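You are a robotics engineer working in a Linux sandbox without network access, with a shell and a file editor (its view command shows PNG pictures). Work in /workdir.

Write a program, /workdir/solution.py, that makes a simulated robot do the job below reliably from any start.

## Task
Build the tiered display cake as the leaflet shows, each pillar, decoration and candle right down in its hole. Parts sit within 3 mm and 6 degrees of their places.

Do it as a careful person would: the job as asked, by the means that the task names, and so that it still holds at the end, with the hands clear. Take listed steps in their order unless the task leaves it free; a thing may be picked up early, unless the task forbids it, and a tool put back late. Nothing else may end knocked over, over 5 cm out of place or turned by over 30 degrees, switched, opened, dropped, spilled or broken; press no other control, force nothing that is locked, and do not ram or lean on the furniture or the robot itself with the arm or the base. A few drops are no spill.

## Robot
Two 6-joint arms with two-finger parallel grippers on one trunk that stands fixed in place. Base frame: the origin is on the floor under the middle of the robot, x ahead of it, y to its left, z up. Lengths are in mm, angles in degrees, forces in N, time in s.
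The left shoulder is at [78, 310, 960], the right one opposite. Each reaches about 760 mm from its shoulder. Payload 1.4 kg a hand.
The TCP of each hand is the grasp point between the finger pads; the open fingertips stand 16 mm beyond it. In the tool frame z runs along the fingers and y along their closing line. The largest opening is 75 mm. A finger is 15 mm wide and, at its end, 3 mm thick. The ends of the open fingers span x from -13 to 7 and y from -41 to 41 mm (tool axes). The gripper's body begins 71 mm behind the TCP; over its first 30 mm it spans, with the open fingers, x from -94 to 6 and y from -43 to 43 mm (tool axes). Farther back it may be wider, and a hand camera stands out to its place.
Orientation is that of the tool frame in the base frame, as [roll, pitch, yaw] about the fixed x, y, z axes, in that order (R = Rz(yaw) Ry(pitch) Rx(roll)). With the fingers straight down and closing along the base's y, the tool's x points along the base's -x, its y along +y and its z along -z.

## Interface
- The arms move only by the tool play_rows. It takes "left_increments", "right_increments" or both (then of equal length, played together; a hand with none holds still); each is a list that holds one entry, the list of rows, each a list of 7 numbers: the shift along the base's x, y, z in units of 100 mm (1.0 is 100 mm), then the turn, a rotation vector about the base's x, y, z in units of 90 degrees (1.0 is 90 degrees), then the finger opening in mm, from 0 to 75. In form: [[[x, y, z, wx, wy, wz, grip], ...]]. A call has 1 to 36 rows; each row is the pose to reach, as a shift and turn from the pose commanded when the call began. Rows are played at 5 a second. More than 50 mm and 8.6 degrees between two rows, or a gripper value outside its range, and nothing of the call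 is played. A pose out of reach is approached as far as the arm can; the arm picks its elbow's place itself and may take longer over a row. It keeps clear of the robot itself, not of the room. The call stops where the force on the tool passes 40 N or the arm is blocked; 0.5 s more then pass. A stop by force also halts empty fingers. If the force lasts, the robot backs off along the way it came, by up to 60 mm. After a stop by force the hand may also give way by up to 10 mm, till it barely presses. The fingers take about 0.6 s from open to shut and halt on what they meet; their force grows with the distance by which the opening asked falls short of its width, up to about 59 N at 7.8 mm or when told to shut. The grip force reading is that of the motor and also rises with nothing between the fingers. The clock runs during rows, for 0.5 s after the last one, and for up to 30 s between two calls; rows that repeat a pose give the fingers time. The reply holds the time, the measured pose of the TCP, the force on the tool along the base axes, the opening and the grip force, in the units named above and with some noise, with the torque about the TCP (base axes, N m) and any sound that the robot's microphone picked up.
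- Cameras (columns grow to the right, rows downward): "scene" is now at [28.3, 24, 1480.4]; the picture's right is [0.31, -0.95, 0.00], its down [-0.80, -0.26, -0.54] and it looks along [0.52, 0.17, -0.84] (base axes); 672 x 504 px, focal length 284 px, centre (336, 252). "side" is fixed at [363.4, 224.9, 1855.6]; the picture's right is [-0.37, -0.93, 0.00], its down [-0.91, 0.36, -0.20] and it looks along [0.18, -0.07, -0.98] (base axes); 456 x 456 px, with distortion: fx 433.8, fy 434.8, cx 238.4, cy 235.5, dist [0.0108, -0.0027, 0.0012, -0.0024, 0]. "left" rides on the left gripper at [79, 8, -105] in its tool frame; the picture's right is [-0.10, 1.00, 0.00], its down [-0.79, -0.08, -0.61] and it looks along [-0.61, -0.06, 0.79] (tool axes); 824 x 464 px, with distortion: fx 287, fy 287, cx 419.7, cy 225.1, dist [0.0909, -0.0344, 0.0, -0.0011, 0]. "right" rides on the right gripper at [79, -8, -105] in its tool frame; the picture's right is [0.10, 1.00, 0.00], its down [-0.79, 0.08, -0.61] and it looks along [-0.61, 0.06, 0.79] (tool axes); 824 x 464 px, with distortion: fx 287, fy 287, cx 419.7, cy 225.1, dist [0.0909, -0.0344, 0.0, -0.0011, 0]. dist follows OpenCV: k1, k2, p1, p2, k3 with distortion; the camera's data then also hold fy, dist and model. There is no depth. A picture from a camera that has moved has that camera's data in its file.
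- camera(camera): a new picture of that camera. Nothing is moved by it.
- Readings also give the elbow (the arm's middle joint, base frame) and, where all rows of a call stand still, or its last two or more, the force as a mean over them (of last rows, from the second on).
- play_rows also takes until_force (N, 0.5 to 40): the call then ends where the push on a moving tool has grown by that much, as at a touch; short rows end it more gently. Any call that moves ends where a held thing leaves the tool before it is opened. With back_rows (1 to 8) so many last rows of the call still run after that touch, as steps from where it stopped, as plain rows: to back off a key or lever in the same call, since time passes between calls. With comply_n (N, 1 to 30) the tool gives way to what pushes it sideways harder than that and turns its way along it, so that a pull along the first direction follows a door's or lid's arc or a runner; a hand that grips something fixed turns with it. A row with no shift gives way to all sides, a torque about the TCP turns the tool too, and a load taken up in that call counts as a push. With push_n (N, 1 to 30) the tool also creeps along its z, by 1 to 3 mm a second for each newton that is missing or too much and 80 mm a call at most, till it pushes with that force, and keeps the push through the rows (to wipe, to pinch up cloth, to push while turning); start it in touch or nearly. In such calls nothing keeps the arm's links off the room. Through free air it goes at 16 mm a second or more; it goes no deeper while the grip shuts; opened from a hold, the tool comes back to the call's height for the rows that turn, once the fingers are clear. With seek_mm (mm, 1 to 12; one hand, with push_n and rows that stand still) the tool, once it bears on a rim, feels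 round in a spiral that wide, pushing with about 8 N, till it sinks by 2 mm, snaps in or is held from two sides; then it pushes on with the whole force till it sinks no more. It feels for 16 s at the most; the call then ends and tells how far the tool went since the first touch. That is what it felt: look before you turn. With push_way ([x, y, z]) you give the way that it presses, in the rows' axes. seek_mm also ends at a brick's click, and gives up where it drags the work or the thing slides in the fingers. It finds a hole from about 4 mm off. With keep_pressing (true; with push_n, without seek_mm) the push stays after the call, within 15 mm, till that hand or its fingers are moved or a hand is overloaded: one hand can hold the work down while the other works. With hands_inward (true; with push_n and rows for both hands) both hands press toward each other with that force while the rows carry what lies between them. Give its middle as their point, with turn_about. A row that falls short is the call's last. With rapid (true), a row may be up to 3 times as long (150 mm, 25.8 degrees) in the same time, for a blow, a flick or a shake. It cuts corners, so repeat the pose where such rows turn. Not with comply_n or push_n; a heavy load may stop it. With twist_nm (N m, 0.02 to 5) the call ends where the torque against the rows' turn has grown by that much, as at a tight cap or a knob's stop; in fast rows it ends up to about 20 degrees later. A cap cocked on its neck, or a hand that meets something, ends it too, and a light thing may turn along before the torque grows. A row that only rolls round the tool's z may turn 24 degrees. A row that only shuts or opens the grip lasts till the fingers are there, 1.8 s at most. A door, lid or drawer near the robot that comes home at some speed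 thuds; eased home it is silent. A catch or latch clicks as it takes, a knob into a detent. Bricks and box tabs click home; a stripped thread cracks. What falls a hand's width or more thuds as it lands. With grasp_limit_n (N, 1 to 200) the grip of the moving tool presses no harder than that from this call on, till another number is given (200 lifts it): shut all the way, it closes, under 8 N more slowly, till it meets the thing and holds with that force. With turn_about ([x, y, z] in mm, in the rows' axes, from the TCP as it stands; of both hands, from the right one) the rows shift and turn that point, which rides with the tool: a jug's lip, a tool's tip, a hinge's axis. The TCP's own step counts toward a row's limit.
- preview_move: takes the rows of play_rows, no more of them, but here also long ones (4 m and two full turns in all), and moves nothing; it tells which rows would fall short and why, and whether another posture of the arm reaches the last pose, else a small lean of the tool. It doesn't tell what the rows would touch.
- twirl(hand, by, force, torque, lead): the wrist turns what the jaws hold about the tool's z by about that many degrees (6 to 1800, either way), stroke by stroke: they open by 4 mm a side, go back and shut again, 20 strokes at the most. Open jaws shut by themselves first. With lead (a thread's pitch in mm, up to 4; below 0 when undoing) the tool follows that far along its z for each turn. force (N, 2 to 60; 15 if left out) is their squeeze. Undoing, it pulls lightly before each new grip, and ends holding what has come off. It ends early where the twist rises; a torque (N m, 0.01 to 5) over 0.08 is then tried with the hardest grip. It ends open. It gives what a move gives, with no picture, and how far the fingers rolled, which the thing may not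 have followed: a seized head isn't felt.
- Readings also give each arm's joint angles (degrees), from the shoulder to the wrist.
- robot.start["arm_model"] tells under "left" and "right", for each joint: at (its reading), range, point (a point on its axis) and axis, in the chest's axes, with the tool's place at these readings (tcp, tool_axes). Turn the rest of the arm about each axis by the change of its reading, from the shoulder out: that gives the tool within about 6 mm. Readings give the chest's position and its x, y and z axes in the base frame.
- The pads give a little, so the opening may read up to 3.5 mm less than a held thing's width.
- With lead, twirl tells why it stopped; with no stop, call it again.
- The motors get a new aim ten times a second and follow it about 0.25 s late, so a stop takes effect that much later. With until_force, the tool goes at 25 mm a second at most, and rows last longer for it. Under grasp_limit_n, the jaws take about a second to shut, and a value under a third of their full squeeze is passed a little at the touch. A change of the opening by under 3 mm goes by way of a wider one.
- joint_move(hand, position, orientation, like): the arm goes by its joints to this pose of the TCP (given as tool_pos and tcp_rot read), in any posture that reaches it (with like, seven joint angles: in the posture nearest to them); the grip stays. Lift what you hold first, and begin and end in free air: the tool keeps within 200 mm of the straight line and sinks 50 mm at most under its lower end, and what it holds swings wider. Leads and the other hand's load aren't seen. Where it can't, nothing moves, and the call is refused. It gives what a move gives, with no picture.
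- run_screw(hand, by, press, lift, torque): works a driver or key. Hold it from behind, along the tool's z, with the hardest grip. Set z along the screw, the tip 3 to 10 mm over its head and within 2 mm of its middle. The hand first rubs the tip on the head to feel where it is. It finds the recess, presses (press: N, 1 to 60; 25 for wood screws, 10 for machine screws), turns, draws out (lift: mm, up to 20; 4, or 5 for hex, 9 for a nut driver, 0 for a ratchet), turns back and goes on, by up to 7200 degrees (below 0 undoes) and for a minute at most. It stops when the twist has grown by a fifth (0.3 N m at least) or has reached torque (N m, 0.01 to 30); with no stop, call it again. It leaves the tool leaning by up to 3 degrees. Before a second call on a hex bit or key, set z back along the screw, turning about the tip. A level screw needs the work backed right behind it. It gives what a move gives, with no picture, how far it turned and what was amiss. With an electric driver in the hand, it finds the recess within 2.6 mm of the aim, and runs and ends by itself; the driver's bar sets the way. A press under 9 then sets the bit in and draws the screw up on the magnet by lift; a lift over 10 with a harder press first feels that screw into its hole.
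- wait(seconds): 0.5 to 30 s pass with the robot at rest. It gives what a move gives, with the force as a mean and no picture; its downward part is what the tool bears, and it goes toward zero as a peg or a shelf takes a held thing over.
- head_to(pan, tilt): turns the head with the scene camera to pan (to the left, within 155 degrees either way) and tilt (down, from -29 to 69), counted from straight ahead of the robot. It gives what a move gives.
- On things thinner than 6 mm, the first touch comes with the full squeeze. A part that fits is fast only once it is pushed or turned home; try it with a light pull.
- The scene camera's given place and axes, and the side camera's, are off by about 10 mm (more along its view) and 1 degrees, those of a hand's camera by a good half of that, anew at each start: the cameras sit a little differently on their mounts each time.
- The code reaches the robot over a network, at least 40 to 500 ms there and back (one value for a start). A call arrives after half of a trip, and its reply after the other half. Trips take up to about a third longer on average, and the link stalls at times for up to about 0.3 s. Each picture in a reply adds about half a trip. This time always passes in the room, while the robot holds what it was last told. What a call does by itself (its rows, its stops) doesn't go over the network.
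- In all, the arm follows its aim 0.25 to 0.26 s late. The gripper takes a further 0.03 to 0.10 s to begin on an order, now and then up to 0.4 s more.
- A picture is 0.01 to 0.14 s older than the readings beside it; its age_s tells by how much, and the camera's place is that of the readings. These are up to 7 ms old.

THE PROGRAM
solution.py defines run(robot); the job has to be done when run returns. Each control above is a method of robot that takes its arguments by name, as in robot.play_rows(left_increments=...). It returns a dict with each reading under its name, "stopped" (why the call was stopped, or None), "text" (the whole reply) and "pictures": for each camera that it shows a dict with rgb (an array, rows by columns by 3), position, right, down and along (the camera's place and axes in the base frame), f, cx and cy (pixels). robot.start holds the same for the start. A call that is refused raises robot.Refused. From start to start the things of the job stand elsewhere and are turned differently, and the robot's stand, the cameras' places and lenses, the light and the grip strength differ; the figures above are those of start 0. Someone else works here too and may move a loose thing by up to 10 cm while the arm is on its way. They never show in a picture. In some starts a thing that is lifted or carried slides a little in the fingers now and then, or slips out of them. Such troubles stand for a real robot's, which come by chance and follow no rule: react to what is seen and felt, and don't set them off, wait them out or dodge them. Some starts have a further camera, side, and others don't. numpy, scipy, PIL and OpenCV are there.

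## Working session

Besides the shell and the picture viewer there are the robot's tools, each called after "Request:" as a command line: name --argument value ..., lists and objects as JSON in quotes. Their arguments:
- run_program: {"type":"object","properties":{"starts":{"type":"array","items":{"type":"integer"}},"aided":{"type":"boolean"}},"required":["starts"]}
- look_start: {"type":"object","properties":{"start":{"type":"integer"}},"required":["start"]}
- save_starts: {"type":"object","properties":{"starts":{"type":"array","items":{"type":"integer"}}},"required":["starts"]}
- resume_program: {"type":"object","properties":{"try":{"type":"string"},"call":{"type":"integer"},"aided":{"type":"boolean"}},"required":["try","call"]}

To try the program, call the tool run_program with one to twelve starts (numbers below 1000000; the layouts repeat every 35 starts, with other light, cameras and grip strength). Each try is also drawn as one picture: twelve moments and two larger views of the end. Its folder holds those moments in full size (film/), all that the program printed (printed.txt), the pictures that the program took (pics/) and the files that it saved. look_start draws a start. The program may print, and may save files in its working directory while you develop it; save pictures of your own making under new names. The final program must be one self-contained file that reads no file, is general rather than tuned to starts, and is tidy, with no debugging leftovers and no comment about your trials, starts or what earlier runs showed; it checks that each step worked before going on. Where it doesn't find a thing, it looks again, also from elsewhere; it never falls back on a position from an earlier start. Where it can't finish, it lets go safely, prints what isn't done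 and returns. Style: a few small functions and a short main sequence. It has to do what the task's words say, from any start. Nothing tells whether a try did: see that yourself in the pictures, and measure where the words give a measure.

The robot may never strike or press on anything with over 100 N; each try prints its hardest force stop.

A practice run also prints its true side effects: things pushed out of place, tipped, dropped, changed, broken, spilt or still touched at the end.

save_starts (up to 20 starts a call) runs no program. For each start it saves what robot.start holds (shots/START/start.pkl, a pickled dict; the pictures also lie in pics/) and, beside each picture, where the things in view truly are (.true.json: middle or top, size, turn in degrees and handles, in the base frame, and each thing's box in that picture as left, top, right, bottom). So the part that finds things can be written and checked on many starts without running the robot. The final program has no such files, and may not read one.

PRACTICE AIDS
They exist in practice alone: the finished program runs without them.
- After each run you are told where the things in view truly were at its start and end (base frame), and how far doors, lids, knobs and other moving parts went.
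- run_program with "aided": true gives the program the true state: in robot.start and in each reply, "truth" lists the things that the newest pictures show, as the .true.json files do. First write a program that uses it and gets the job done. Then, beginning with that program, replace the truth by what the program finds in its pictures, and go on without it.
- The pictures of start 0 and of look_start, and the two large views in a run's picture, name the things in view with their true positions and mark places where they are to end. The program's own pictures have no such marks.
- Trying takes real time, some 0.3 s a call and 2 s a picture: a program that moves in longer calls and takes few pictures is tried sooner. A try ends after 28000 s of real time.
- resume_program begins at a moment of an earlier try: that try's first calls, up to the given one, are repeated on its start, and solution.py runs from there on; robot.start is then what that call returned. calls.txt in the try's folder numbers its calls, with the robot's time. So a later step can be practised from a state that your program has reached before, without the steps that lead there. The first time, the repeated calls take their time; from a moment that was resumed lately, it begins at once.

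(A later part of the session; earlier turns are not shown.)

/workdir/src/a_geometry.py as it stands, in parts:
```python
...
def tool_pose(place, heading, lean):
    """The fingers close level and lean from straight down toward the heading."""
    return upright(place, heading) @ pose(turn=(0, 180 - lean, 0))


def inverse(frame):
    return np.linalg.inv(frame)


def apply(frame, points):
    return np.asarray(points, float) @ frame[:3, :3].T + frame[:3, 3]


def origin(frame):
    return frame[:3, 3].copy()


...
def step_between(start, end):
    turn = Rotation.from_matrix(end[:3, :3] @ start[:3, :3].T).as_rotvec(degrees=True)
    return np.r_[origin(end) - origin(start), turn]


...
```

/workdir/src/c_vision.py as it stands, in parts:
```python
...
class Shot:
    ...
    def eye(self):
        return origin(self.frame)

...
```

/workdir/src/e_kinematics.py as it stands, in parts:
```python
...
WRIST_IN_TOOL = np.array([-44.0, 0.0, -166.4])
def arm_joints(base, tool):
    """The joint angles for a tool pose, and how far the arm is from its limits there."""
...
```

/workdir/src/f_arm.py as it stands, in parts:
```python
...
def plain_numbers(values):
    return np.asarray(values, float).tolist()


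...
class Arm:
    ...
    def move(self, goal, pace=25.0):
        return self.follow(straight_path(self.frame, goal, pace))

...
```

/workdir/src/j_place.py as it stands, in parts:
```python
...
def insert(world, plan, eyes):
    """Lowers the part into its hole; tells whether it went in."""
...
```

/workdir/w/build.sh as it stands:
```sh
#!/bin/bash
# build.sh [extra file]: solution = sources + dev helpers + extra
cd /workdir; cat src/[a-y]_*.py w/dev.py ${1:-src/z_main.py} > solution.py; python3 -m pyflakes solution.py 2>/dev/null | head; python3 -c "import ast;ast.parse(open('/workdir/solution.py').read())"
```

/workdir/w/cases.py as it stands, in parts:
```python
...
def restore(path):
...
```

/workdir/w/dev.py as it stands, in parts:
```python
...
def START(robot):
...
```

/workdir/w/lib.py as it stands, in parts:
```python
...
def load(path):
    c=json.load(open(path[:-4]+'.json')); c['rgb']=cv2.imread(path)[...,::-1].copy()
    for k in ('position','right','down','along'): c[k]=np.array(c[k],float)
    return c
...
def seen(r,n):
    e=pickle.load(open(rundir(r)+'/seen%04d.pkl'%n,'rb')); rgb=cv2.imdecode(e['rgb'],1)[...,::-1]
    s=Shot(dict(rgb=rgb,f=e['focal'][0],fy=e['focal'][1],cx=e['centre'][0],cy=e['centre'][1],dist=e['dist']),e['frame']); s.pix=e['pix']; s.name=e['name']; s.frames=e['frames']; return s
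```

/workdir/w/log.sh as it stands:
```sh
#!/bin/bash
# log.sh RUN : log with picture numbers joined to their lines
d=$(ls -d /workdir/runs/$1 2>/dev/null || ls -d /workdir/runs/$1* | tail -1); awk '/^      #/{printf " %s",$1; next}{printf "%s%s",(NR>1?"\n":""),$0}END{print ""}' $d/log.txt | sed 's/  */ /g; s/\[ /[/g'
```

```bash
cd /workdir/w; cat ../runs/028_start50/pics/810_left.json; cat > t2.py <<'E'
from cases import *
import json
W=restore('/workdir/runs/028_start50/state0784.pkl')
np.set_printoptions(suppress=True,precision=1,linewidth=200)
for f in sorted(glob.glob('/workdir/runs/028_start50/pics/*_*.json'),key=lambda f:int(os.path.basename(f).split('_')[0])):
    n=int(os.path.basename(f).split('_')[0]); side=f.split('_')[-1][:-5]
    if side=='scene' or n<600: continue
    j=json.load(open(f)); a=getattr(W,side)
    c=np.eye(4); c[:3,:3]=np.c_[j['right'],j['down'],j['along']]; c[:3,3]=j['position']
    t=c@inverse(a.mount); q=arm_joints(a.base,t)[0]
    if n>690 and n<800: print(n,side,origin(t),q)
E
python3 t2.py
```

```text
{"position": [333.1, 243.8, 1063.7], "right": [0.2685, 0.9428, 0.1977], "down": [-0.0299, -0.197, 0.98], "along": [0.9628, -0.269, -0.0246], "f": 287.0, "cx": 419.7, "cy": 225.1, "fy": 287.0, "dist": [0.0909, -0.0344, 0.0, -0.0011, 0], "model": "radial", "age_s": 0.034}694 left [623.1 398.2 855.3] [ 14.5  46.1  62.9  32.3 -25.1  39. ]
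697 left [ 460.7  203.4 1008.6] [-15.3  -0.1  93.8  40.9   1.6  10.2]
698 right [ 403.2   70.7 1054.9] [ 43.6  37.3  27.7  82.2  17.1 -24.2]
701 right [ 403.2   70.7 1054.9] [ 43.6  37.3  27.7  82.2  17.1 -24.3]
703 right [ 403.2   70.8 1054.9] [ 43.6  37.3  27.7  82.2  17.1 -24.3]
708 left [ 466.5  206.6 1002.6] [-13.5   0.3  95.3  37.9  -0.8   8.3]
710 left [ 466.5  206.6 1002.6] [-13.5   0.3  95.3  37.9  -0.8   8.3]
712 left [ 466.5  206.6 1002.7] [-13.5   0.3  95.3  37.9  -0.8   8.3]
714 right [ 403.5   71.6 1054.8] [ 43.6  37.4  27.5  82.1  17.2 -24.3]
716 right [ 403.5   71.6 1054.8] [ 43.6  37.4  27.5  82.1  17.2 -24.3]
718 right [ 403.5   71.7 1054.8] [ 43.6  37.5  27.4  82.2  17.2 -24.3]
721 left [ 465.8  208.4 1003.4] [-13.3  -0.1  95.5  37.9  -0.8   8.1]
723 left [ 465.8  208.4 1003.4] [-13.3  -0.1  95.5  37.9  -0.8   8.1]
725 left [ 465.7  208.4 1003.4] [-13.3  -0.1  95.5  37.9  -0.8   8.1]
727 right [ 403.6   71.9 1054.6] [ 43.7  37.5  27.4  82.1  17.2 -24.3]
729 right [ 403.6   72.  1054.6] [ 43.7  37.5  27.4  82.1  17.2 -24.3]
731 right [ 403.6   72.  1054.6] [ 43.7  37.5  27.4  82.1  17.2 -24.3]
734 left [466.2 207.1 986.9] [-13.4   2.   95.9  37.6  -0.8   8.1]
736 left [466.4 207.7 986.9] [-13.3   2.1  95.9  37.6  -0.9   8.1]
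738 left [466.4 207.7 986.9] [-13.3   2.1  95.9  37.6  -0.9   8.1]
740 right [ 403.4   72.3 1054.6] [ 43.7  37.6  27.3  82.1  17.2 -24.3]
742 right [ 403.4   72.3 1054.6] [ 43.7  37.6  27.3  82.1  17.2 -24.3]
744 right [ 403.4   72.3 1054.5] [ 43.7  37.5  27.4  82.1  17.2 -24.3]
749 left [464.8 208.8 985. ] [-13.3   0.3  99.3  33.8  -0.3   7.2]
751 left [464.8 208.8 985. ] [-13.3   0.3  99.3  33.8  -0.3   7.2]
753 left [464.8 208.8 985. ] [-13.3   0.3  99.3  33.8  -0.3   7.2]
755 right [ 403.5   72.6 1054.5] [ 43.7  37.6  27.3  82.1  17.2 -24.3]
757 right [ 403.5   72.6 1054.5] [ 43.7  37.6  27.3  82.1  17.2 -24.3]
759 right [ 403.5   72.6 1054.4] [ 43.7  37.6  27.4  82.1  17.2 -24.3]
763 left [ 468.3  208.  1026.3] [-13.3  -0.9  92.   40.7  -0.3   7.2]
765 left [ 468.4  208.  1026.6] [-13.3  -0.9  91.9  40.7  -0.3   7.2]
767 left [ 468.4  208.  1026.7] [-13.3  -0.9  91.9  40.7  -0.3   7.2]
769 right [ 403.5   72.8 1054.3] [ 43.7  37.6  27.3  82.1  17.2 -24.3]
771 right [ 403.5   72.8 1054.3] [ 43.7  37.6  27.3  82.1  17.2 -24.3]
773 right [ 403.5   72.8 1054.3] [ 43.7  37.6  27.3  82.1  17.2 -24.3]
777 left [582.   47.5 912.3] [-28.2  40.1  62.2  31.2   8.8  -1.5]
779 left [581.9  47.5 912. ] [-28.2  40.1  62.2  31.2   8.8  -1.5]
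781 left [581.8  47.4 911.9] [-28.2  40.1  62.2  31.2   8.8  -1.5]
785 left [620.9 -37.5 849.3] [-26.5  63.6  36.3  31.6 -23.6  21.5]
787 left [621.  -37.4 849.3] [-26.5  63.6  36.2  31.6 -23.6  21.5]
789 left [621.1 -37.4 849.3] [-26.5  63.6  36.2  31.6 -23.6  21.5]
792 left [631.2 -34.9 808.9] [-26.9  67.5  38.3  24.7 -20.3  25.1]
794 left [631.1 -34.8 808.7] [-26.9  67.5  38.3  24.7 -20.3  25.1]
796 left [631.  -34.8 808.5] [-26.9  67.5  38.3  24.7 -20.3  25.1]
```

```bash
cd /workdir/w; sed -i 's/if n>690 and n<800/if n>880 and n<975/' t2.py; python3 t2.py | awk '{k=$2 $3 $4; if(substr(k,1,9)!=p[$2]) print; p[$2]=substr(k,1,9)}'
```

```text
881 right [ 455.    93.4 1015.2] [ 38.8  24.6  71.8  25.3  25.4 -17.7]
888 left [ 551.6  209.8 1020.4] [-10.5  44.4  20.6  89.    2.8  -9.9]
889 right [ 456.1   92.6 1015.5] [ 38.7  24.6  71.8  25.3  25.3 -17.7]
898 left [520.4 216.5 996.4] [-10.3  42.1  28.8  91.2   2.8 -10. ]
908 left [ 526.8  210.1 1002.4] [-10.8  42.6  26.7  91.    2.6 -10.8]
918 left [513.6 220.9 991.5] [ -9.8  41.6  30.6  91.7   2.3 -10. ]
939 left [512.6 218.3 972.5] [-9.7 43.5 31.6 91.3  1.2 -9.9]
948 left [498.  220.6 977.7] [-9.7 40.9 34.7 92.3  1.  -9.8]
959 left [488.5 221.2 996.2] [-10.1  30.8  47.4  83.7   2.2 -11.3]
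968 left [ 492.4  213.7 1001.4] [-11.4  27.4  52.   78.2   3.2 -10.9]
```

```bash
cd /workdir/w; sed -i 's/if n>880 and n<975/if n>796 and n<890/' t2.py; python3 t2.py | awk '{k=$2 $3 $4 $5; if(substr(k,1,9)!=p[$2]) print; p[$2]=substr(k,1,9)}'; python3 - <<'E'
import sys; sys.path.insert(0,'/workdir/w')
from cases import *
np.set_printoptions(suppress=True,precision=1,linewidth=200)
for c in (784,967):
    W=restore('/workdir/runs/028_start50/state%04d.pkl'%c); a=W.left
    print(c,a.offset,step_between(np.eye(4),a.twist), origin(W.things[0].frame), 'cmd-reading',step_between(a.reading,a.command))
E
```

```text
802 left [627.2 -34.3 812.2] [-27.1  66.2  39.8  24.9 -20.1  25.2]
810 left [ 460.5  209.4 1059. ] [-16.   -4.5  90.1  43.    7.2   3.3]
811 right [ 534.8   59.9 1048.4] [ 27.9  45.8  27.9  57.4  43.7 -36.1]
822 right [ 535.4   60.8 1048.8] [ 27.9  46.1  27.5  57.4  43.7 -36.1]
826 left [ 463.   210.7 1024.6] [-13.5  -3.5  96.2  37.    2.    1.7]
834 left [ 461.1  211.4 1001.8] [-13.5  -5.1 104.5  27.7   1.9   2.4]
843 left [415.3 -15.7 918.5] [-42.5  35.6  58.3  64.1   0.6   6.9]
851 left [432.9 -73.6 830. ] [-45.   60.4  33.5  70.3  -5.8  22.1]
853 left [433.  -73.6 830.1] [-45.   60.4  33.5  70.3  -5.8  22.1]
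858 left [438.1 -76.1 800. ] [-45.2  62.1  37.2  63.8  -4.7  22.6]
869 left [440.3 -78.5 836.8] [-45.4  62.2  28.7  72.3  -4.   22.6]
878 left [ 555.  201. 1028.] [-12.3  44.5  19.1  88.6   5.7 -10.5]
881 right [ 455.    93.4 1015.2] [ 38.8  24.6  71.8  25.3  25.4 -17.7]
888 left [ 551.6  209.8 1020.4] [-10.5  44.4  20.6  89.    2.8  -9.9]
889 right [ 456.1   92.6 1015.5] [ 38.7  24.6  71.8  25.3  25.3 -17.7]
784 [ -3.8 -22.5 -23.3] [ 0.   0.   0.   3.3  7.1 -1.8] [461.9 187.6 822. ] cmd-reading [-1.1  0.6  7.4 -0.2 -0.8  0.1]
967 [  0.8 -18.5 -14.1] [ 0.   0.   0.   3.  10.8 -0.8] [457.8 190.2 822. ] cmd-reading [-0.6 -1.3 -4.6  0.6  0.7  0. ]
```

```bash
cd /workdir; cat > w/t3.py <<'E'
import re,glob,os,numpy as np
for d in sorted(glob.glob('/workdir/runs/02[2-8]*')):
    if not os.path.exists(d+'/log.txt'): continue
    out=[]; seen=set(); n=0; p=''
    for l in open(d+'/log.txt'):
        l=re.sub(r'\s+',' ',l).replace('[ ','[').strip()
        if l.startswith('PLAN'): n+=1; p=l.split('[')[0][5:]
        m=re.match(r'sight (\w+) ([a-z ]+) \[([^\]]*)\] share ([\d.]+)',l)
        if m:
            v=np.array(m.group(3).split(),float); k=(m.group(1),m.group(2))
            if np.hypot(*v[:2])>(45 if k not in seen else 30) and float(m.group(4))>.45: out.append(f'  {n} {p} {"first" if k not in seen else ""} {l}')
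            seen.add(k)
        m=re.match(r'in hand \[([^\]]*)\]',l)
        if m:
            v=np.array(m.group(1).split(),float)
            if np.linalg.norm(v[:3])>4 or np.linalg.norm(v[3:])>5: out.append(f'  {n} {p} {l}')
        if l.startswith('TROUBLE') and 'free way' not in l: out.append(f'  {n} {p} {l}')
    if out: print(os.path.basename(d)); print('\n'.join(o[:150] for o in out[:8]))
E
python3 w/t3.py; ls shots | tr '\n' ' '
```

```text
024_start1
  7 rose left  in hand [-2.1 -2.2 6.0 -0.6 -0.1 0.0] [(0.69, 89), (0.83, 90)]
  11 small tier right  TROUBLE the small tier is not where it was
  13 candle holder left  in hand [-1.7 1.2 1.5 4.3 4.4 -0.0] [(0.56, 66), (0.71, 68)]
  16 candle holder left  TROUBLE the low rack is not where it was
  21 candle left  in hand [3.9 -3.5 2.1 -2.7 -3.0 0.0] [(0.75, 75), (0.89, 72)]
024_start10
  4 pillar left  in hand [-0.5 -0.7 -5.2 -0.2 -0.1 -0.0] [(0.81, 196), (0.81, 196)]
  7 rose left  TROUBLE the rose is not where it was
  8 rose left  TROUBLE the rose is not where it was
  9 rose left  TROUBLE the rose is not where it was
  10 rose left  in hand [-4.0 -3.2 5.2 -0.6 -0.2 -0.0] [(0.4, 89), (0.66, 91)]
  11 rose left  TROUBLE the rose is not where it was
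  12 rose left  in hand [-2.4 4.8 6.1 -2.1 -1.2 -0.0] [(0.63, 90), (0.89, 85)]
  12 rose left  TROUBLE the rose did not go into its place
024_start2
  7 rose left  TROUBLE the rose is not where it was
  8 rose left  TROUBLE the rose is not where it was
  9 rose left  TROUBLE the rose is not where it was
  10 rose left  TROUBLE the rose is not where it was
  11 rose left  TROUBLE the rose is not where it was
024_start5
  6 rose left  TROUBLE the rose could not be brought over its place
  6 rose left  TROUBLE the rose is not to be seen in the hand
  6 rose left  TROUBLE the rose is not to be seen in the hand
  6 rose left  TROUBLE the rose is not to be seen in the hand
  6 rose left  TROUBLE the rose is not to be seen in the hand
024_start7
  1 bell left  TROUBLE the fingers missed the bell
  7 rose left  in hand [-2.7 -3.2 3.2 3.8 -3.0 0.0] [(0.18, 95), (0.46, 92)]
  7 rose left  in hand [-4.8 0.3 3.6 0.3 7.0 -0.0] [(0.45, 89), (0.57, 102)]
  7 rose left  TROUBLE the rose did not go into its place
  7 rose left  TROUBLE the rose did not go into its place
  7 rose left  TROUBLE the rose did not go into its place
  7 rose left  in hand [0.4 -0.0 0.9 -0.2 -5.1 -0.3] [(0.77, 66), (0.98, 48)]
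  8 rose left  in hand [-2.2 -3.0 3.6 1.1 -1.2 -0.0] [(0.68, 87), (0.86, 88)]
024_start8
  6 rose left  TROUBLE the rose is not where it was
  7 rose left  TROUBLE the rose is not where it was
  8 rose left  TROUBLE the rose is not where it was
  9 rose left  in hand [-3.2 -1.8 2.9 1.2 -0.3 0.0] [(0.57, 88), (0.75, 89)]
  9 rose left  in hand [-2.2 0.1 3.4 0.2 0.5 -0.0] [(0.73, 89), (0.86, 90)]
  9 rose left  TROUBLE the rose did not go into its place
  9 rose left  TROUBLE the rose did not go into its place
026_start10
  10 pink tier left  TROUBLE the pink tier did not go into its place
  10 pink tier left  TROUBLE the pink tier did not go into its place
  10 pink tier left  TROUBLE the pink tier did not go into its place
  10 pink tier left  TROUBLE the pink tier did not go into its place
  10 pink tier left  TROUBLE the pink tier did not go into its place
  10 pink tier left  TROUBLE final a pink tier could not be put in its place
026_start11
  10 pink tier left  TROUBLE the pink tier did not go into its place
026_start12
  10 pink tier left  TROUBLE the pink tier did not go into its place
  13 candle holder right  TROUBLE the fingers missed the candle holder
  14 candle holder right  TROUBLE the fingers missed the candle holder
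  15 candle holder right  TROUBLE the fingers missed the candle holder
  16 candle holder right  TROUBLE the fingers missed the candle holder
  17 candle holder right  TROUBLE the fingers missed the candle holder
  17 candle holder right  TROUBLE final a candle holder could not be put in its place
026_start13
  10 pink tier left  TROUBLE the pink tier did not go into its place
  10 pink tier left  TROUBLE the pink tier did not go into its place
  10 pink tier left  TROUBLE the pink tier did not go into its place
  13 candle holder right  in hand [4.2 0.8 -0.6 -0.7 4.2 -0.0] [(0.79, 80), (0.99, 93)]
026_start14
  7 rose left  TROUBLE the rose could not be brought over its place
  7 rose left  TROUBLE the rose could not be brought over its place
  7 rose left  TROUBLE the rose could not be brought over its place
  7 rose left  TROUBLE the rose could not be brought over its place
  7 rose left  TROUBLE the rose could not be brought over its place
  7 rose left  TROUBLE final a rose could not be put in its place
026_start16
  1 bell left  TROUBLE the high rack is not where it was
  1 bell left   sight left high rack [1.8 55.5 2.9 0.9 -0.7 -0.0] share 0.95 1245
  11 pink tier left  TROUBLE the pink tier did not go into its place
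  11 pink tier left  TROUBLE the pink tier did not go into its place
  11 pink tier left  TROUBLE the pink tier did not go into its place
  11 pink tier left  TROUBLE the pink tier did not go into its place
  11 pink tier left  TROUBLE the pink tier did not go into its place
  11 pink tier left  TROUBLE final a pink tier could not be put in its place
026_start2
  12 candle holder left  TROUBLE the fingers missed the candle holder
  13 candle holder left  TROUBLE the fingers missed the candle holder
  14 candle holder left  TROUBLE the fingers missed the candle holder
  15 candle holder left  TROUBLE the fingers missed the candle holder
  16 candle holder left  TROUBLE the fingers missed the candle holder
  16 candle holder left  TROUBLE final a candle holder could not be put in its place
026_start27
  11 small tier right  TROUBLE the small tier is not where it was
026_start3
  10 pink tier left  TROUBLE the pink tier did not go into its place
  10 pink tier left  TROUBLE the pink tier did not go into its place
  10 pink tier left  TROUBLE the pink tier did not go into its place
  10 pink tier left  TROUBLE the pink tier did not go into its place
  10 pink tier left  TROUBLE the pink tier did not go into its place
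  10 pink tier left  TROUBLE final a pink tier could not be put in its place
026_start5
  10 pink tier left  TROUBLE the pink tier did not go into its place
  14 candle holder left  in hand [-3.8 4.2 3.0 3.8 3.5 -0.0] [(0.53, 74), (0.63, 82)]
  14 candle holder left  TROUBLE the candle holder did not go into its place
  14 candle holder left  TROUBLE the candle holder did not go into its place
  14 candle holder left  TROUBLE the candle holder did not go into its place
  15 candle holder left  in hand [-4.3 4.9 3.0 4.3 3.8 0.0] [(0.39, 75), (0.59, 86)]
  16 candle left  in hand [3.3 -4.3 3.0 -3.2 -2.4 0.0] [(0.74, 68), (0.84, 61)]
  18 candle left  TROUBLE the candle could not be brought over its place
026_start8
  10 pink tier left  TROUBLE the pink tier did not go into its place
  10 pink tier left  TROUBLE the pink tier did not go into its place
  13 candle holder right  in hand [4.9 2.1 0.5 -0.0 -1.0 -0.0] [(0.75, 91), (0.87, 89)]
  15 candle holder left  in hand [-4.0 3.2 2.2 3.0 3.5 0.0] [(0.45, 77), (0.67, 84)]
028_start10
  12 candle holder left  in hand [-1.0 0.1 1.3 3.6 4.4 0.0] [(0.53, 75), (0.67, 76)]
  20 heart left  TROUBLE final the cake is not back where it stood
028_start14
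  11 small tier right  in hand [-0.4 0.2 4.5 0.4 0.0 0.0] [(0.31, 159), (0.78, 168)]
  20 heart left  TROUBLE final the cake is not back where it stood
028_start3
  11 small tier left  first sight left small tier [-26.9 -46.9 7.4 -0.1 -0.2 0.1] share 0.88 116
  11 small tier left   sight left large tier [9.5 30.6 -30.0 7.1 -2.4 -0.5] share 0.83 191
  12 candle holder left  first sight left low rack [-17.5 -53.4 13.7 -4.5 2.0 0.8] share 0.91 670
  14 candle holder left   sight left large tier [18.5 28.2 -26.6 6.7 -5.1 2.9] share 0.70 361
  18 candle left   sight left large tier [20.7 30.3 -14.4 4.9 -4.0 0.0] share 0.85 345
  20 heart left  TROUBLE the large tier is not where it was
  20 heart left  TROUBLE the large tier is not where it was
  20 heart left  TROUBLE the large tier is not where it was
028_start5
  16 candle left  in hand [1.6 -2.4 3.9 -1.7 -1.0 0.0] [(0.73, 67), (0.86, 59)]
  20 heart left  TROUBLE final the cake is not back where it stood
028_start50
  7 rose left   sight left large tier [-8.7 -32.0 -20.6 -8.6 0.4 1.8] share 0.73 845
  7 rose left   sight right large tier [18.3 24.8 3.7 0.8 0.2 -1.4] share 0.61 1146
  10 pink tier left  first sight left pink tier [-15.2 -72.6 -15.0 4.2 -0.5 -6.1] share 0.96 271
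  11 small tier left  first sight left small tier [-30.5 -58.1 2.9 -2.7 1.1 0.0] share 0.94 203
  12 candle holder left  first sight left low rack [-31.0 -66.3 -10.3 -1.7 1.9 -4.3] share 0.90 765
  12 candle holder left  TROUBLE the candle holder did not go into its place
  12 candle holder left  TROUBLE the candle holder could not be brought over its place
  12 candle holder left  TROUBLE final a candle holder could not be put in its place
028_start52
  20 heart left  TROUBLE final the cake is not back where it stood
028_start53
  20 heart left  TROUBLE final the cake is not back where it stood
028_start54
  20 heart left  TROUBLE final the cake is not back where it stood
028_start55
  12 candle holder left  in hand [1.7 -1.0 1.0 -3.8 -4.8 0.0] [(0.49, 70), (0.62, 68)]
  20 heart left  TROUBLE final the cake is not back where it stood
028_start56
  20 heart left  TROUBLE final the cake is not back where it stood
0 1 10 11 12 13 14 15 16 17 18 19 2 20 21 22 23 24 25 26 27 28 29 3 30 31 32 33 34 4 5 6 7 8 9 
```

```bash
cd /workdir; cat runs/028*/log.txt | grep "NOTE moving" | python3 -c "
import sys,re,numpy as np
v=np.array([[float(x) for x in re.findall(r'-?[\d.]+',l)] for l in sys.stdin]); n=np.linalg.norm(v,axis=1); print(len(n),np.histogram(n,[0,1,1.5,2,2.5,3,4,6,10,100])[0])"; python3 -c "
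from PIL import Image
im=Image.open('/workdir/runs/028_start10/film.png'); print(im.size); w,h=im.size; im.crop((0,int(h*0.55),w,h)).save('/workdir/w/a.png')"
```

```text
4714 [1866 2369  444   29    5    0    1    0    0]
(1280, 1000)
```

View /workdir/w/a.png

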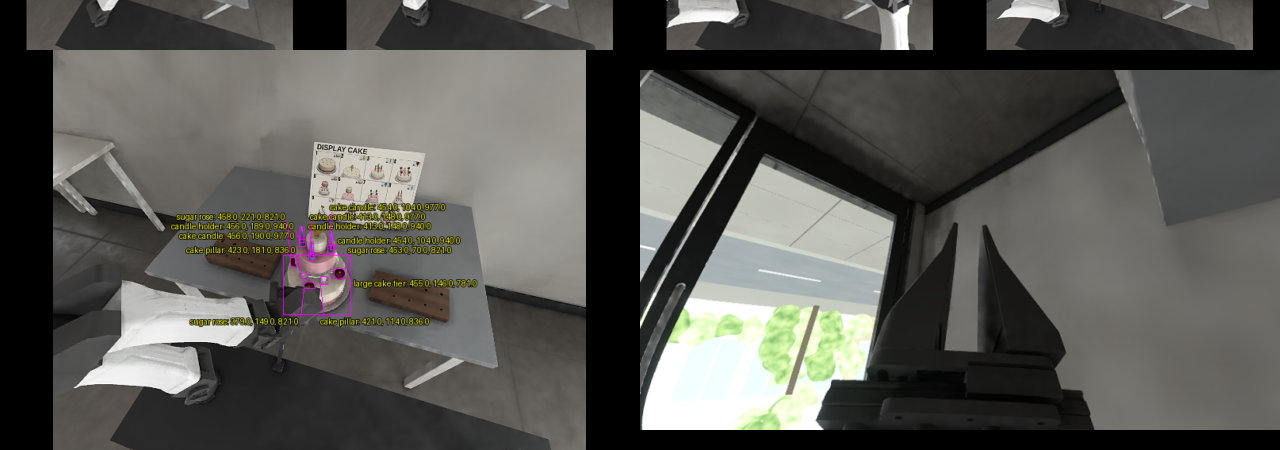

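```bash
cd /workdir; cat > w/x_prev.py <<'E'


def run(robot):
    world = START(robot); arm = world.left; out = []
    arm.move(tool_pose((380, 200, 1000), 0, 45))
    first = True
    rng = np.random.default_rng(1)
    for k in range(420):
        x, y, z = rng.uniform(270, 400), rng.uniform(60, 340), rng.choice([800, 820, 860, 920, 1000])
        goal = tool_pose((x, y, z), rng.uniform(-50, 35), rng.uniform(35, 60))
        joints, slack = arm_joints(arm.base, goal)
        if joints[2] < 110 or joints[2] > 155 or abs(joints[4]) > 80 or abs(joints[5]) > 110 or not -68 < joints[3] < 96: continue
        path = [goal]
        rows = [plain_numbers([*step_between(arm.command, g) / np.repeat([100, 90], 3), 75]) for g in path]
        r = robot.preview_move(left_increments=[rows])
        if first: print(r.keys(), r['text']); first = False
        out.append((goal, joints, r['text']))
    pickle.dump(out, open('prev.pkl', 'wb'))
E
w/build.sh w/x_prev.py
```

```text
(no output)
```

Request:
run_program --starts '[10]'

```text
start 10: the program ran to its end; ended at 22 s after 326 calls; force stops 0; side effects: none; picture: runs/029_start10/film.png
truly, at the start (base frame, mm): large cake tier middle [558.0, 154.0, 781.0], turned -92.0 degrees; cake pillar middle [508.0, 533.0, 796.0], turned -91.0 degrees; sugar rose middle [452.0, 535.0, 781.0], turned -91.0 degrees; candle holder middle [454.0, -268.0, 765.0], turned -93.0 degrees; cake candle middle [510.0, -271.0, 780.0], turned -93.0 degrees; cake pillar middle [507.0, 483.0, 796.0], turned -91.0 degrees; sugar rose middle [451.0, 485.0, 781.0], turned -91.0 degrees; candle holder middle [456.0, -218.0, 765.0], turned -93.0 degrees; cake candle middle [512.0, -221.0, 780.0], turned -93.0 degrees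; cake pillar middle [506.0, 433.0, 796.0], turned -91.0 degrees; sugar rose middle [450.0, 435.0, 781.0], turned -91.0 degrees; candle holder middle [459.0, -168.0, 765.0], turned -93.0 degrees; cake candle middle [515.0, -171.0, 780.0], turned -93.0 degrees; cake pillar middle [505.0, 383.0, 796.0], turned -91.0 degrees; sugar rose middle [449.0, 385.0, 781.0], turned -91.0 degrees; candle holder middle [461.0, -118.0, 765.0], turned -93.0 degrees
truly, at the end (base frame, mm): large cake tier middle [558.0, 154.0, 781.0], turned -92.0 degrees; cake pillar middle [508.0, 533.0, 796.0], turned -91.0 degrees; sugar rose middle [452.0, 535.0, 781.0], turned -91.0 degrees; candle holder middle [454.0, -268.0, 765.0], turned -93.0 degrees; cake candle middle [510.0, -271.0, 780.0], turned -93.0 degrees; cake pillar middle [507.0, 483.0, 796.0], turned -91.0 degrees; sugar rose middle [451.0, 485.0, 781.0], turned -91.0 degrees; candle holder middle [456.0, -218.0, 765.0], turned -93.0 degrees; cake candle middle [512.0, -221.0, 780.0], turned -93.0 degrees; cake pillar middle [506.0, 433.0, 796.0], turned -91.0 degrees; sugar rose middle [450.0, 435.0, 781.0], turned -91.0 degrees; candle holder middle [459.0, -168.0, 765.0], turned -93.0 degrees; cake candle middle [515.0, -171.0, 780.0], turned -93.0 degrees; cake pillar middle [505.0, 383.0, 796.0], turned -91.0 degrees; sugar rose middle [449.0, 385.0, 781.0], turned -91.0 degrees; candle holder middle [461.0, -118.0, 765.0], turned -93.0 degrees
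dict_keys(['stopped', 'text', 'every row is in reach', 'pictures']) every row is in reach
```

```bash
cd /workdir/w; cat > t2.py <<'E'
from cases import *
np.set_printoptions(suppress=True,precision=0,linewidth=200)
D=pickle.load(open('/workdir/runs/029_start10/prev.pkl','rb'))
import collections
print(collections.Counter(re.sub(r'[\d.]+','#',t)[:150] for _,_,t in D))
rows=[]
for g,j,t in D:
    bad='body' in t
    rows.append((j[2],bad,g,j,t))
rows.sort(key=lambda r:r[0])
for e,bad,g,j,t in rows:
    if bad and e<141 or (not bad and e>137): print('BAD' if bad else 'ok ',origin(g),j, 'cam',apply(g,(79,8,-105)),'wr',apply(g,WRIST_IN_TOOL), re.findall(r'short by [\d.]+',t))
E
python3 t2.py
```

```text
Counter({'every row is in reach': 284, "left hand would fall short: row # (row #: the arm would meet the robot's body; short by # mm and # degrees; no clear posture reaches the last pose fro": 39, "left hand would fall short: row # (row #: the arm would meet the robot's body; short by # mm and # degrees; another posture of the arm reaches the las": 2})
BAD [292.  81. 820.] [-64.  22. 115.  41.  57. -87.] cam [169.  35. 812.] wr [187.  34. 948.] ['short by 63.0']
BAD [310.  71. 820.] [-55.  17. 115.  32.  38. -64.] cam [184.  45. 847.] wr [237.  51. 974.] ['short by 22.0']
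BAD [303. 124. 820.] [-59.  21. 116.  47.  58. -95.] cam [190.  57. 810.] wr [206.  59. 946.] ['short by 28.0']
BAD [295.  83. 820.] [-64.  21. 116.  38.  57. -85.] cam [171.  39. 811.] wr [189.  37. 948.] ['short by 62.0']
BAD [310.  70. 800.] [-56.  20. 118.  23.  41. -63.] cam [182.  46. 820.] wr [227.  49. 950.] ['short by 47.0']
BAD [284.  71. 820.] [-63.  12. 127.  17.  47. -60.] cam [152.  63. 824.] wr [182.  59. 958.] ['short by 56.0']
BAD [306. 105. 820.] [-46.   6. 130.  14.  23. -34.] cam [181. 126. 854.] wr [239. 112. 978.] ['short by 14.0']
BAD [314. 143. 800.] [-50.  13. 133.  13.  46. -60.] cam [188. 106. 808.] wr [222. 110. 942.] ['short by 29.0']
BAD [290. 116. 820.] [-51.   4. 133.  17.  34. -48.] cam [161. 113. 846.] wr [212. 109. 974.] ['short by 27.0']
BAD [275.  97. 800.] [-55.   9. 133.  13.  33. -50.] cam [147. 102. 829.] wr [201.  95. 955.] ['short by 52.0']
BAD [274. 112. 820.] [-52.   1. 135.  17.  29. -44.] cam [147. 124. 852.] wr [204. 114. 977.] ['short by 21.0']
BAD [272. 198. 820.] [-45.  -2. 137.  34.  41. -73.] cam [159. 135. 845.] wr [206. 156. 973.] ['short by 28.0']
ok  [307. 327. 920.] [ 20. -33. 137.  35. -28.  29.] cam [186. 377. 932.] wr [ 218.  358. 1064.] []
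ok  [320. 126. 920.] [-27. -22. 137.  13. -16.  12.] cam [236. 228. 917.] wr [ 245.  206. 1053.] []
ok  [372.  93. 820.] [-41.  15. 138. -28.  20. -13.] cam [249. 139. 811.] wr [261. 127. 947.] []
ok  [318. 303. 920.] [-15. -31. 138.  32.  32. -30.] cam [198. 248. 925.] wr [ 228.  255. 1059.] []
ok  [374. 310. 800.] [  8.   8. 138.  -4. -17.  21.] cam [255. 358. 827.] wr [301. 334. 954.] []
ok  [377. 251. 820.] [-15.   3. 138.  -3.  15. -17.] cam [247. 241. 841.] wr [294. 239. 971.] []
ok  [376. 138. 860.] [-26.  -1. 138. -11.  -4.   3.] cam [267. 212. 859.] wr [283. 193. 994.] []
ok  [380. 229. 920.] [-21. -19. 138.   5.  21. -14.] cam [248. 229. 908.] wr [ 261.  222. 1045.] []
BAD [309. 211. 820.] [-30.  -3. 138.  19.  27. -43.] cam [187. 178. 856.] wr [247. 190. 979.] ['short by 4.0']
ok  [330. 105. 800.] [-43.  11. 138. -13.  19. -19.] cam [206. 149. 815.] wr [243. 130. 947.] []
BAD [272.  88. 820.] [-65.   8. 138.   2.  49. -51.] cam [141.  95. 814.] wr [159.  87. 950.] ['short by 65.0']
ok  [317. 240. 920.] [-11. -34. 139.  28.  -5.   5.] cam [194. 287. 932.] wr [ 228.  268. 1065.] []
ok  [382. 318. 860.] [  4.  -7. 139.   1.  -3.   3.] cam [251. 326. 873.] wr [ 289.  318. 1005.] []
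BAD [302. 121. 800.] [-41.   5. 139.  -1.  11. -15.] cam [187. 176. 834.] wr [239. 146. 958.] ['short by 33.0']
ok  [301. 257. 920.] [  4. -36. 139.  34. -27.  26.] cam [195. 335. 929.] wr [ 220.  310. 1062.] []
ok  [284. 117. 860.] [-45. -13. 139.  13.  15. -16.] cam [169. 175. 883.] wr [ 210.  149. 1012.] []
ok  [378. 205. 800.] [ -8.  12. 139. -15. -22.  22.] cam [282. 294. 811.] wr [305. 265. 944.] []
ok  [307. 279. 920.] [ 21. -29. 139.  34. -51.  47.] cam [218. 375. 906.] wr [ 220.  362. 1043.] []
BAD [305. 126. 800.] [-39.   5. 139.  -1.  10. -13.] cam [191. 182. 834.] wr [243. 152. 958.] ['short by 20.0']
ok  [344. 262. 800.] [-12.   3. 139.   4.  11. -17.] cam [219. 252. 840.] wr [284. 254. 961.] []
ok  [399. 232. 860.] [  0.   1. 140. -13. -30.  21.] cam [297. 315. 848.] wr [303. 301. 985.] []
ok  [349. 286. 920.] [  7. -28. 140.  17. -21.  16.] cam [227. 336. 918.] wr [ 246.  321. 1053.] []
BAD [304.  66. 860.] [-52.  -3. 140.  -9.  22. -16.] cam [189. 129. 857.] wr [205. 113. 992.] ['short by 16.0']
ok  [364. 195. 860.] [-19.  -8. 140.  -1.  -1.   0.] cam [243. 247. 870.] wr [ 274.  227. 1003.] []
ok  [273. 185. 920.] [-34. -40. 140.  34.  11. -11.] cam [152. 234. 934.] wr [ 187.  214. 1066.] []
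ok  [358.  96. 860.] [-36.   1. 140. -19.   3.  -2.] cam [251. 172. 850.] wr [260. 158. 987.] []
ok  [346. 321. 920.] [-10. -27. 140.  17.  30. -23.] cam [226. 268. 913.] wr [ 245.  269. 1049.] []
ok  [334. 166. 820.] [-26.  -0. 140.  -1.  -0.   0.] cam [222. 230. 848.] wr [266. 200. 975.] []
ok  [398. 176. 800.] [-30.  20. 140. -34.  27. -18.] cam [267. 180. 789.] wr [280. 173. 926.] []
ok  [331.  85. 860.] [-46.  -1. 141. -13.  18. -13.] cam [214. 144. 853.] wr [227. 130. 990.] []
ok  [352. 157. 820.] [-21.   4. 141. -10. -12.  12.] cam [254. 245. 835.] wr [281. 214. 966.] []
ok  [307. 329. 860.] [ 15. -20. 141.  26. -18.  25.] cam [187. 371. 894.] wr [ 242.  347. 1018.] []
ok  [369. 227. 820.] [-22.   3. 141.  -8.  22. -22.] cam [238. 215. 833.] wr [277. 213. 965.] []
ok  [332. 225. 820.] [-18.  -4. 141.   7.   6.  -9.] cam [207. 249. 856.] wr [267. 233. 979.] []
ok  [342. 221. 860.] [-27. -11. 141.   8.  28. -27.] cam [212. 204. 869.] wr [ 248.  202. 1003.] []
ok  [270. 252. 920.] [-42. -39. 141.  45.  49. -50.] cam [147. 207. 912.] wr [ 165.  206. 1049.] []
ok  [385. 246. 820.] [  3.   8. 141. -16. -31.  26.] cam [285. 332. 818.] wr [299. 312. 954.] []
ok  [319. 253. 920.] [-17. -36. 142.  25.  14. -12.] cam [187. 258. 924.] wr [ 217.  251. 1059.] []
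ok  [364. 243. 800.] [-25.  11. 142. -11.  35. -36.] cam [241. 198. 805.] wr [272. 202. 939.] []
ok  [292. 199. 920.] [-39. -36. 142.  28.  30. -25.] cam [161. 207. 919.] wr [ 185.  199. 1054.] []
ok  [395. 241. 820.] [ -3.   8. 142. -20. -18.  15.] cam [281. 306. 821.] wr [300. 288. 956.] []
ok  [325. 117. 860.] [-46.  -5. 142.  -6.  28. -22.] cam [198. 150. 856.] wr [216. 138. 992.] []
ok  [322. 119. 860.] [-44.  -7. 142.  -4.  24. -20.] cam [196. 158. 860.] wr [218. 145. 995.] []
ok  [343. 267. 860.] [  4. -14. 142.  10. -24.  24.] cam [234. 339. 874.] wr [ 264.  313. 1006.] []
ok  [330. 253. 920.] [ -6. -35. 142.  20.  -9.   7.] cam [206. 298. 921.] wr [ 228.  283. 1056.] []
ok  [399. 192. 820.] [-22.  11. 142. -29.  11.  -7.] cam [270. 220. 814.] wr [288. 209. 950.] []
ok  [337. 281. 860.] [ -2. -17. 142.  13.  -5.   6.] cam [211. 311. 884.] wr [ 258.  295. 1013.] []
ok  [312. 235. 920.] [-24. -37. 142.  25.  18. -15.] cam [180. 244. 922.] wr [ 207.  236. 1057.] []
ok  [341. 180. 920.] [-13. -26. 142.   7. -23.  14.] cam [245. 269. 906.] wr [ 248.  256. 1043.] []
ok  [325.  67. 800.] [-44.  16. 142. -32.   6.  -5.] cam [223. 150. 798.] wr [237. 130. 934.] []
ok  [317. 298. 920.] [ 19. -34. 142.  26. -39.  32.] cam [207. 369. 910.] wr [ 216.  355. 1047.] []
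ok  [381. 308. 860.] [ -4.  -8. 143.  -6.  13. -10.] cam [251. 287. 862.] wr [279. 285. 997.] []
ok  [390. 286. 860.] [  3.  -6. 143. -10. -13.  10.] cam [264. 324. 857.] wr [284. 312. 993.] []
ok  [383. 153. 800.] [-25.  17. 143. -35.   2.  -1.] cam [265. 212. 796.] wr [281. 197. 932.] []
ok  [319. 234. 820.] [-16.  -7. 143.   8.   5.  -7.] cam [196. 259. 859.] wr [257. 243. 981.] []
ok  [395. 247. 860.] [-13.  -4. 143. -15.   9.  -6.] cam [264. 258. 853.] wr [282. 250. 989.] []
ok  [337. 163. 820.] [-21.   0. 144.  -9. -13.  12.] cam [240. 252. 835.] wr [266. 220. 967.] []
ok  [326. 252. 800.] [ -8.  -1. 144.   1.  -5.   7.] cam [209. 297. 840.] wr [268. 270. 961.] []
ok  [381. 226. 860.] [ -5.  -5. 144. -13. -18.  13.] cam [269. 294. 853.] wr [281. 279. 990.] []
ok  [309. 187. 860.] [-18. -19. 144.  11. -14.  15.] cam [213. 274. 878.] wr [ 242.  241. 1009.] []
ok  [298. 317. 820.] [ 32.  -0. 145.  18. -55.  70.] cam [214. 417. 811.] wr [219. 400. 948.] []
ok  [347. 252. 860.] [ -8. -16. 145.   4.  -3.   3.] cam [222. 288. 873.] wr [ 257.  272. 1005.] []
ok  [394. 283. 820.] [-15.  11. 145. -28.  31. -22.] cam [270. 242. 808.] wr [284. 239. 945.] []
ok  [312. 124. 820.] [-36.  -0. 146. -12.   2.  -2.] cam [207. 202. 834.] wr [235. 174. 966.] []
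ok  [395. 285. 800.] [ 10.  18. 146. -37. -32.  22.] cam [283. 353. 786.] wr [288. 341. 923.] []
ok  [380. 259. 860.] [-13.  -7. 146. -13.  14. -10.] cam [249. 259. 854.] wr [268. 252. 991.] []
ok  [286. 130. 860.] [-48. -16. 146.   5.  25. -22.] cam [162. 172. 866.] wr [ 190.  156. 1000.] []
ok  [316. 120. 860.] [-30. -10. 146.  -8. -11.   8.] cam [228. 217. 859.] wr [239. 195. 995.] []
ok  [342. 169. 800.] [-22.   7. 146. -19.  -6.   6.] cam [234. 243. 815.] wr [264. 216. 946.] []
ok  [337. 326. 800.] [ -4.   2. 146.  -5.  23. -27.] cam [221. 267. 823.] wr [267. 285. 952.] []
ok  [314. 323. 920.] [-11. -40. 146.  21.  31. -22.] cam [194. 272. 908.] wr [ 209.  271. 1045.] []
ok  [345. 243. 820.] [-22.  -2. 146.  -7.  26. -25.] cam [216. 221. 831.] wr [253. 221. 964.] []
ok  [271. 245. 860.] [ -5. -31. 146.  30. -19.  25.] cam [172. 326. 892.] wr [ 214.  286. 1017.] []
ok  [328. 241. 800.] [-34.   9. 146.  -8.  48. -50.] cam [211. 182. 793.] wr [230. 184. 929.] []
ok  [392. 313. 800.] [ -0.  13. 147. -33.   6.  -5.] cam [260. 303. 800.] wr [286. 299. 935.] []
ok  [311. 267. 860.] [  1. -24. 147.  16. -18.  19.] cam [197. 328. 879.] wr [ 234.  303. 1009.] []
ok  [377. 292. 800.] [-18.  16. 147. -32.  39. -29.] cam [259. 235. 786.] wr [272. 233. 923.] []
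ok  [349. 301. 860.] [ -6. -16. 147.   1.  14. -12.] cam [219. 281. 867.] wr [ 252.  280. 1001.] []
ok  [376. 191. 860.] [-15.  -4. 147. -21.  -9.   5.] cam [261. 254. 847.] wr [268. 242. 984.] []
ok  [327. 334. 820.] [  9.  -9. 147.   2.  -3.   4.] cam [198. 334. 849.] wr [253. 330. 976.] []
ok  [316. 270. 860.] [-25. -20. 147.  12.  37. -36.] cam [194. 222. 862.] wr [222. 226. 997.] []
ok  [372. 212. 800.] [-26.  14. 148. -34.  24. -18.] cam [241. 210. 794.] wr [260. 203. 930.] []
ok  [341. 235. 800.] [  1.   6. 148. -14. -33.  33.] cam [252. 332. 806.] wr [268. 305. 940.] []
ok  [337. 131. 820.] [-34.   5. 148. -26.   7.  -5.] cam [223. 195. 819.] wr [240. 177. 954.] []
ok  [354. 163. 800.] [-37.  16. 148. -36.  29. -20.] cam [224. 176. 789.] wr [238. 168. 926.] []
ok  [297. 201. 920.] [-12. -43. 148.  19. -20.  13.] cam [196. 284. 909.] wr [ 202.  269. 1046.] []
ok  [325. 317. 800.] [ -3.  -2. 148.  -4.  17. -21.] cam [204. 275. 828.] wr [256. 288. 955.] []
ok  [276. 196. 920.] [-44. -46. 148.  26.  33. -24.] cam [146. 214. 907.] wr [ 157.  205. 1044.] []
ok  [352. 340. 860.] [ 22. -12. 149.  -8. -32.  23.] cam [228. 384. 850.] wr [240. 373. 986.] []
ok  [331. 253. 800.] [-31.   9. 149. -15.  46. -43.] cam [212. 196. 792.] wr [231. 197. 929.] []
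ok  [363. 150. 820.] [-24.  11. 149. -39.  -6.   4.] cam [255. 225. 807.] wr [260. 212. 944.] []
ok  [340. 296. 820.] [  1.  -7. 149.  -7.  -5.   5.] cam [211. 316. 839.] wr [254. 304. 969.] []
ok  [320. 336. 800.] [ 18.  -2. 149.  -5. -22.  26.] cam [198. 379. 824.] wr [243. 358. 952.] []
ok  [292. 316. 860.] [ -1. -32. 149.  21.  11. -12.] cam [164. 292. 883.] wr [ 213.  296. 1012.] []
ok  [300. 296. 920.] [ 14. -49. 150.  24. -26.  17.] cam [177. 341. 906.] wr [ 185.  331. 1043.] []
ok  [316. 245. 820.] [  4.  -7. 150.  -3. -34.  35.] cam [226. 341. 828.] wr [244. 312. 961.] []
ok  [323. 205. 860.] [-26. -20. 150.  -1.  13. -11.] cam [195. 234. 863.] wr [221. 221. 997.] []
ok  [309. 157. 820.] [-29.  -5. 151. -14.  -3.   2.] cam [203. 233. 832.] wr [230. 207. 964.] []
ok  [342. 200. 800.] [-22.   6. 151. -26.   6.  -5.] cam [217. 239. 808.] wr [248. 223. 942.] []
ok  [381. 301. 800.] [ -5.  15. 151. -41.  13.  -9.] cam [251. 286. 793.] wr [269. 281. 929.] []
ok  [323. 196. 860.] [-29. -19. 154. -11.  16. -11.] cam [195. 226. 851.] wr [210. 216. 988.] []
ok  [340. 277. 820.] [ -5.  -6. 154. -19.  -0.   0.] cam [210. 296. 826.] wr [241. 285. 960.] []
ok  [341. 229. 860.] [-15. -18. 155. -14.   1.  -1.] cam [215. 267. 851.] wr [228. 255. 987.] []
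```

```bash
cd /workdir; for r in 026_start27 024_start1; do echo == $r; w/log.sh $r | grep -E "^find small|^find large" | head -3;  w/log.sh $r | grep -B4 -A7 "TROUBLE the small tier is not" | cut -c1-150; done; echo; w/log.sh 026_start16 | grep -E "^find" | head; w/log.sh 026_start16 | grep -B3 -A5 "TROUBLE the high rack" | cut -c1-150; python3 - <<'E'
import json,glob
for s in (27,1,16):
    f=sorted(glob.glob(f'/workdir/shots/{s}/pics/*.true.json'))
    T={}
    for x in f:
        j=json.load(open(x)); j=j if isinstance(j,list) else j.get('things',j)
        for t in j:
            if 'tier' in t['name'] or 'bell' in t['name']: T[t['name']]=t.get('middle',t.get('top'))
    print(s,T)
E
```

```text
== 026_start27
find large tier [590.6 161.4 820.5] 2.07 0.95 570
find small tier [716.2 -75.9 785.0] 0.00 0.90 212
REPLAN small tier right [50.0 22.5 52.5 23.2 25.0] [723.9 -45.1 785.0]
 travel right [718.3 -47.4 820.7] rise 0 0 spare 4.6 [30.0 22.6] 8
 sight right small tier [12.3 6.4 18.9 1.3 -1.7 0.0] share 0.82 201
 sight right small tier [2.1 -2.2 -2.9 -0.3 -0.1 0.0] share 0.11 202 #141
TROUBLE the small tier is not where it was
CHECK trouble call 379 sim 1006.40 real 1155 cpu 121
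 travel right [525.3 -120.4 1030.0] rise 0 0 spare 12.0 [30.0 30.0] 15
 sight right small tier [-22.9 6.2 -25.3 -0.3 4.6 1.5] share 0.90 210
PLAN small tier right [60.0 22.5 45.0 -0.7 25.0] [731.7 -32.0 785.0]
 travel right [660.6 -60.7 884.6] rise 0 0 spare 12.0 [30.0 30.0] 12
 sight right small tier [-3.7 -16.2 -4.0 -0.6 -1.6 0.4] share 0.96 72
REPLAN small tier right [55.0 22.5 45.0 11.1 25.0] [725.3 -47.3 785.0]
== 024_start1
find large tier [563.0 162.5 817.8] -4.82 0.95 566
find small tier [647.6 -31.1 784.8] 0.00 0.88 209
PLAN small tier right [50.0 52.5 52.5 20.2 25.0] [647.6 -31.1 785.0]
 travel left [230.0 530.0 1050.0] rise 0 0 spare 3.0 [19.4 30.0] 22
 travel right [643.9 -35.9 825.7] rise 0 0 spare 9.3 [30.0 27.3] 11
 sight right small tier [10.2 -3.4 2.0 -0.0 -0.2 -0.0] share 0.06 202 #136
TROUBLE the small tier is not where it was
CHECK trouble call 349 sim 859.30 real 853 cpu 96
 travel right [474.8 -110.2 1030.0] rise 0 0 spare 9.5 [27.5 30.0] 14
 sight right small tier [21.4 -7.7 -10.0 -0.7 1.4 -0.6] share 0.91 210
PLAN small tier right [50.0 37.5 52.5 19.3 25.0] [675.0 -35.6 785.0]
 travel right [670.2 -39.2 825.7] rise 0 0 spare 9.3 [30.0 27.3] 15
 sight right small tier [-1.3 -4.2 0.5 0.8 -0.3 0.0] share 0.96 196
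 sight right small tier [-0.7 -0.3 -0.7 0.3 0.1 -0.0] share 0.73 171

find large tier [667.3 165.1 826.9] -8.81 0.94 578
find pink tier [743.0 412.1 812.8] 13.65 0.99 379
find small tier [723.4 -51.7 785.4] 0.00 0.88 216
find high rack [537.8 464.6 781.2] 1.71 0.99 1215
find low rack [523.2 -178.4 769.0] 14.62 0.90 873
 moved bell [0.0 0.0 0.0 -0.0 0.0 0.0]
 adjust l/high rack 0.55(925) l/bell 0.00(133) #2
 sight left high rack [0.1 0.2 -0.4 -0.1 0.1 -0.0] share 0.33 675 #3
TROUBLE the high rack is not where it was
CHECK trouble call 17 sim 60.40 real 127 cpu 27
 travel left [339.7 377.1 1030.0] rise 0 0 spare 8.7 [26.7 30.0] 13
 sight left high rack [1.8 55.5 2.9 0.9 -0.7 -0.0] share 0.95 1245
PLAN bell left [40.0 45.0 0.0 14.1 18.3] [498.5 378.0 782.0]
 travel left [426.0 362.4 918.7] rise 0 0 spare 12.0 [30.0 30.0] 11
27 {'large cake tier': None}
1 {'large cake tier': None}
16 {'large cake tier': None}
```

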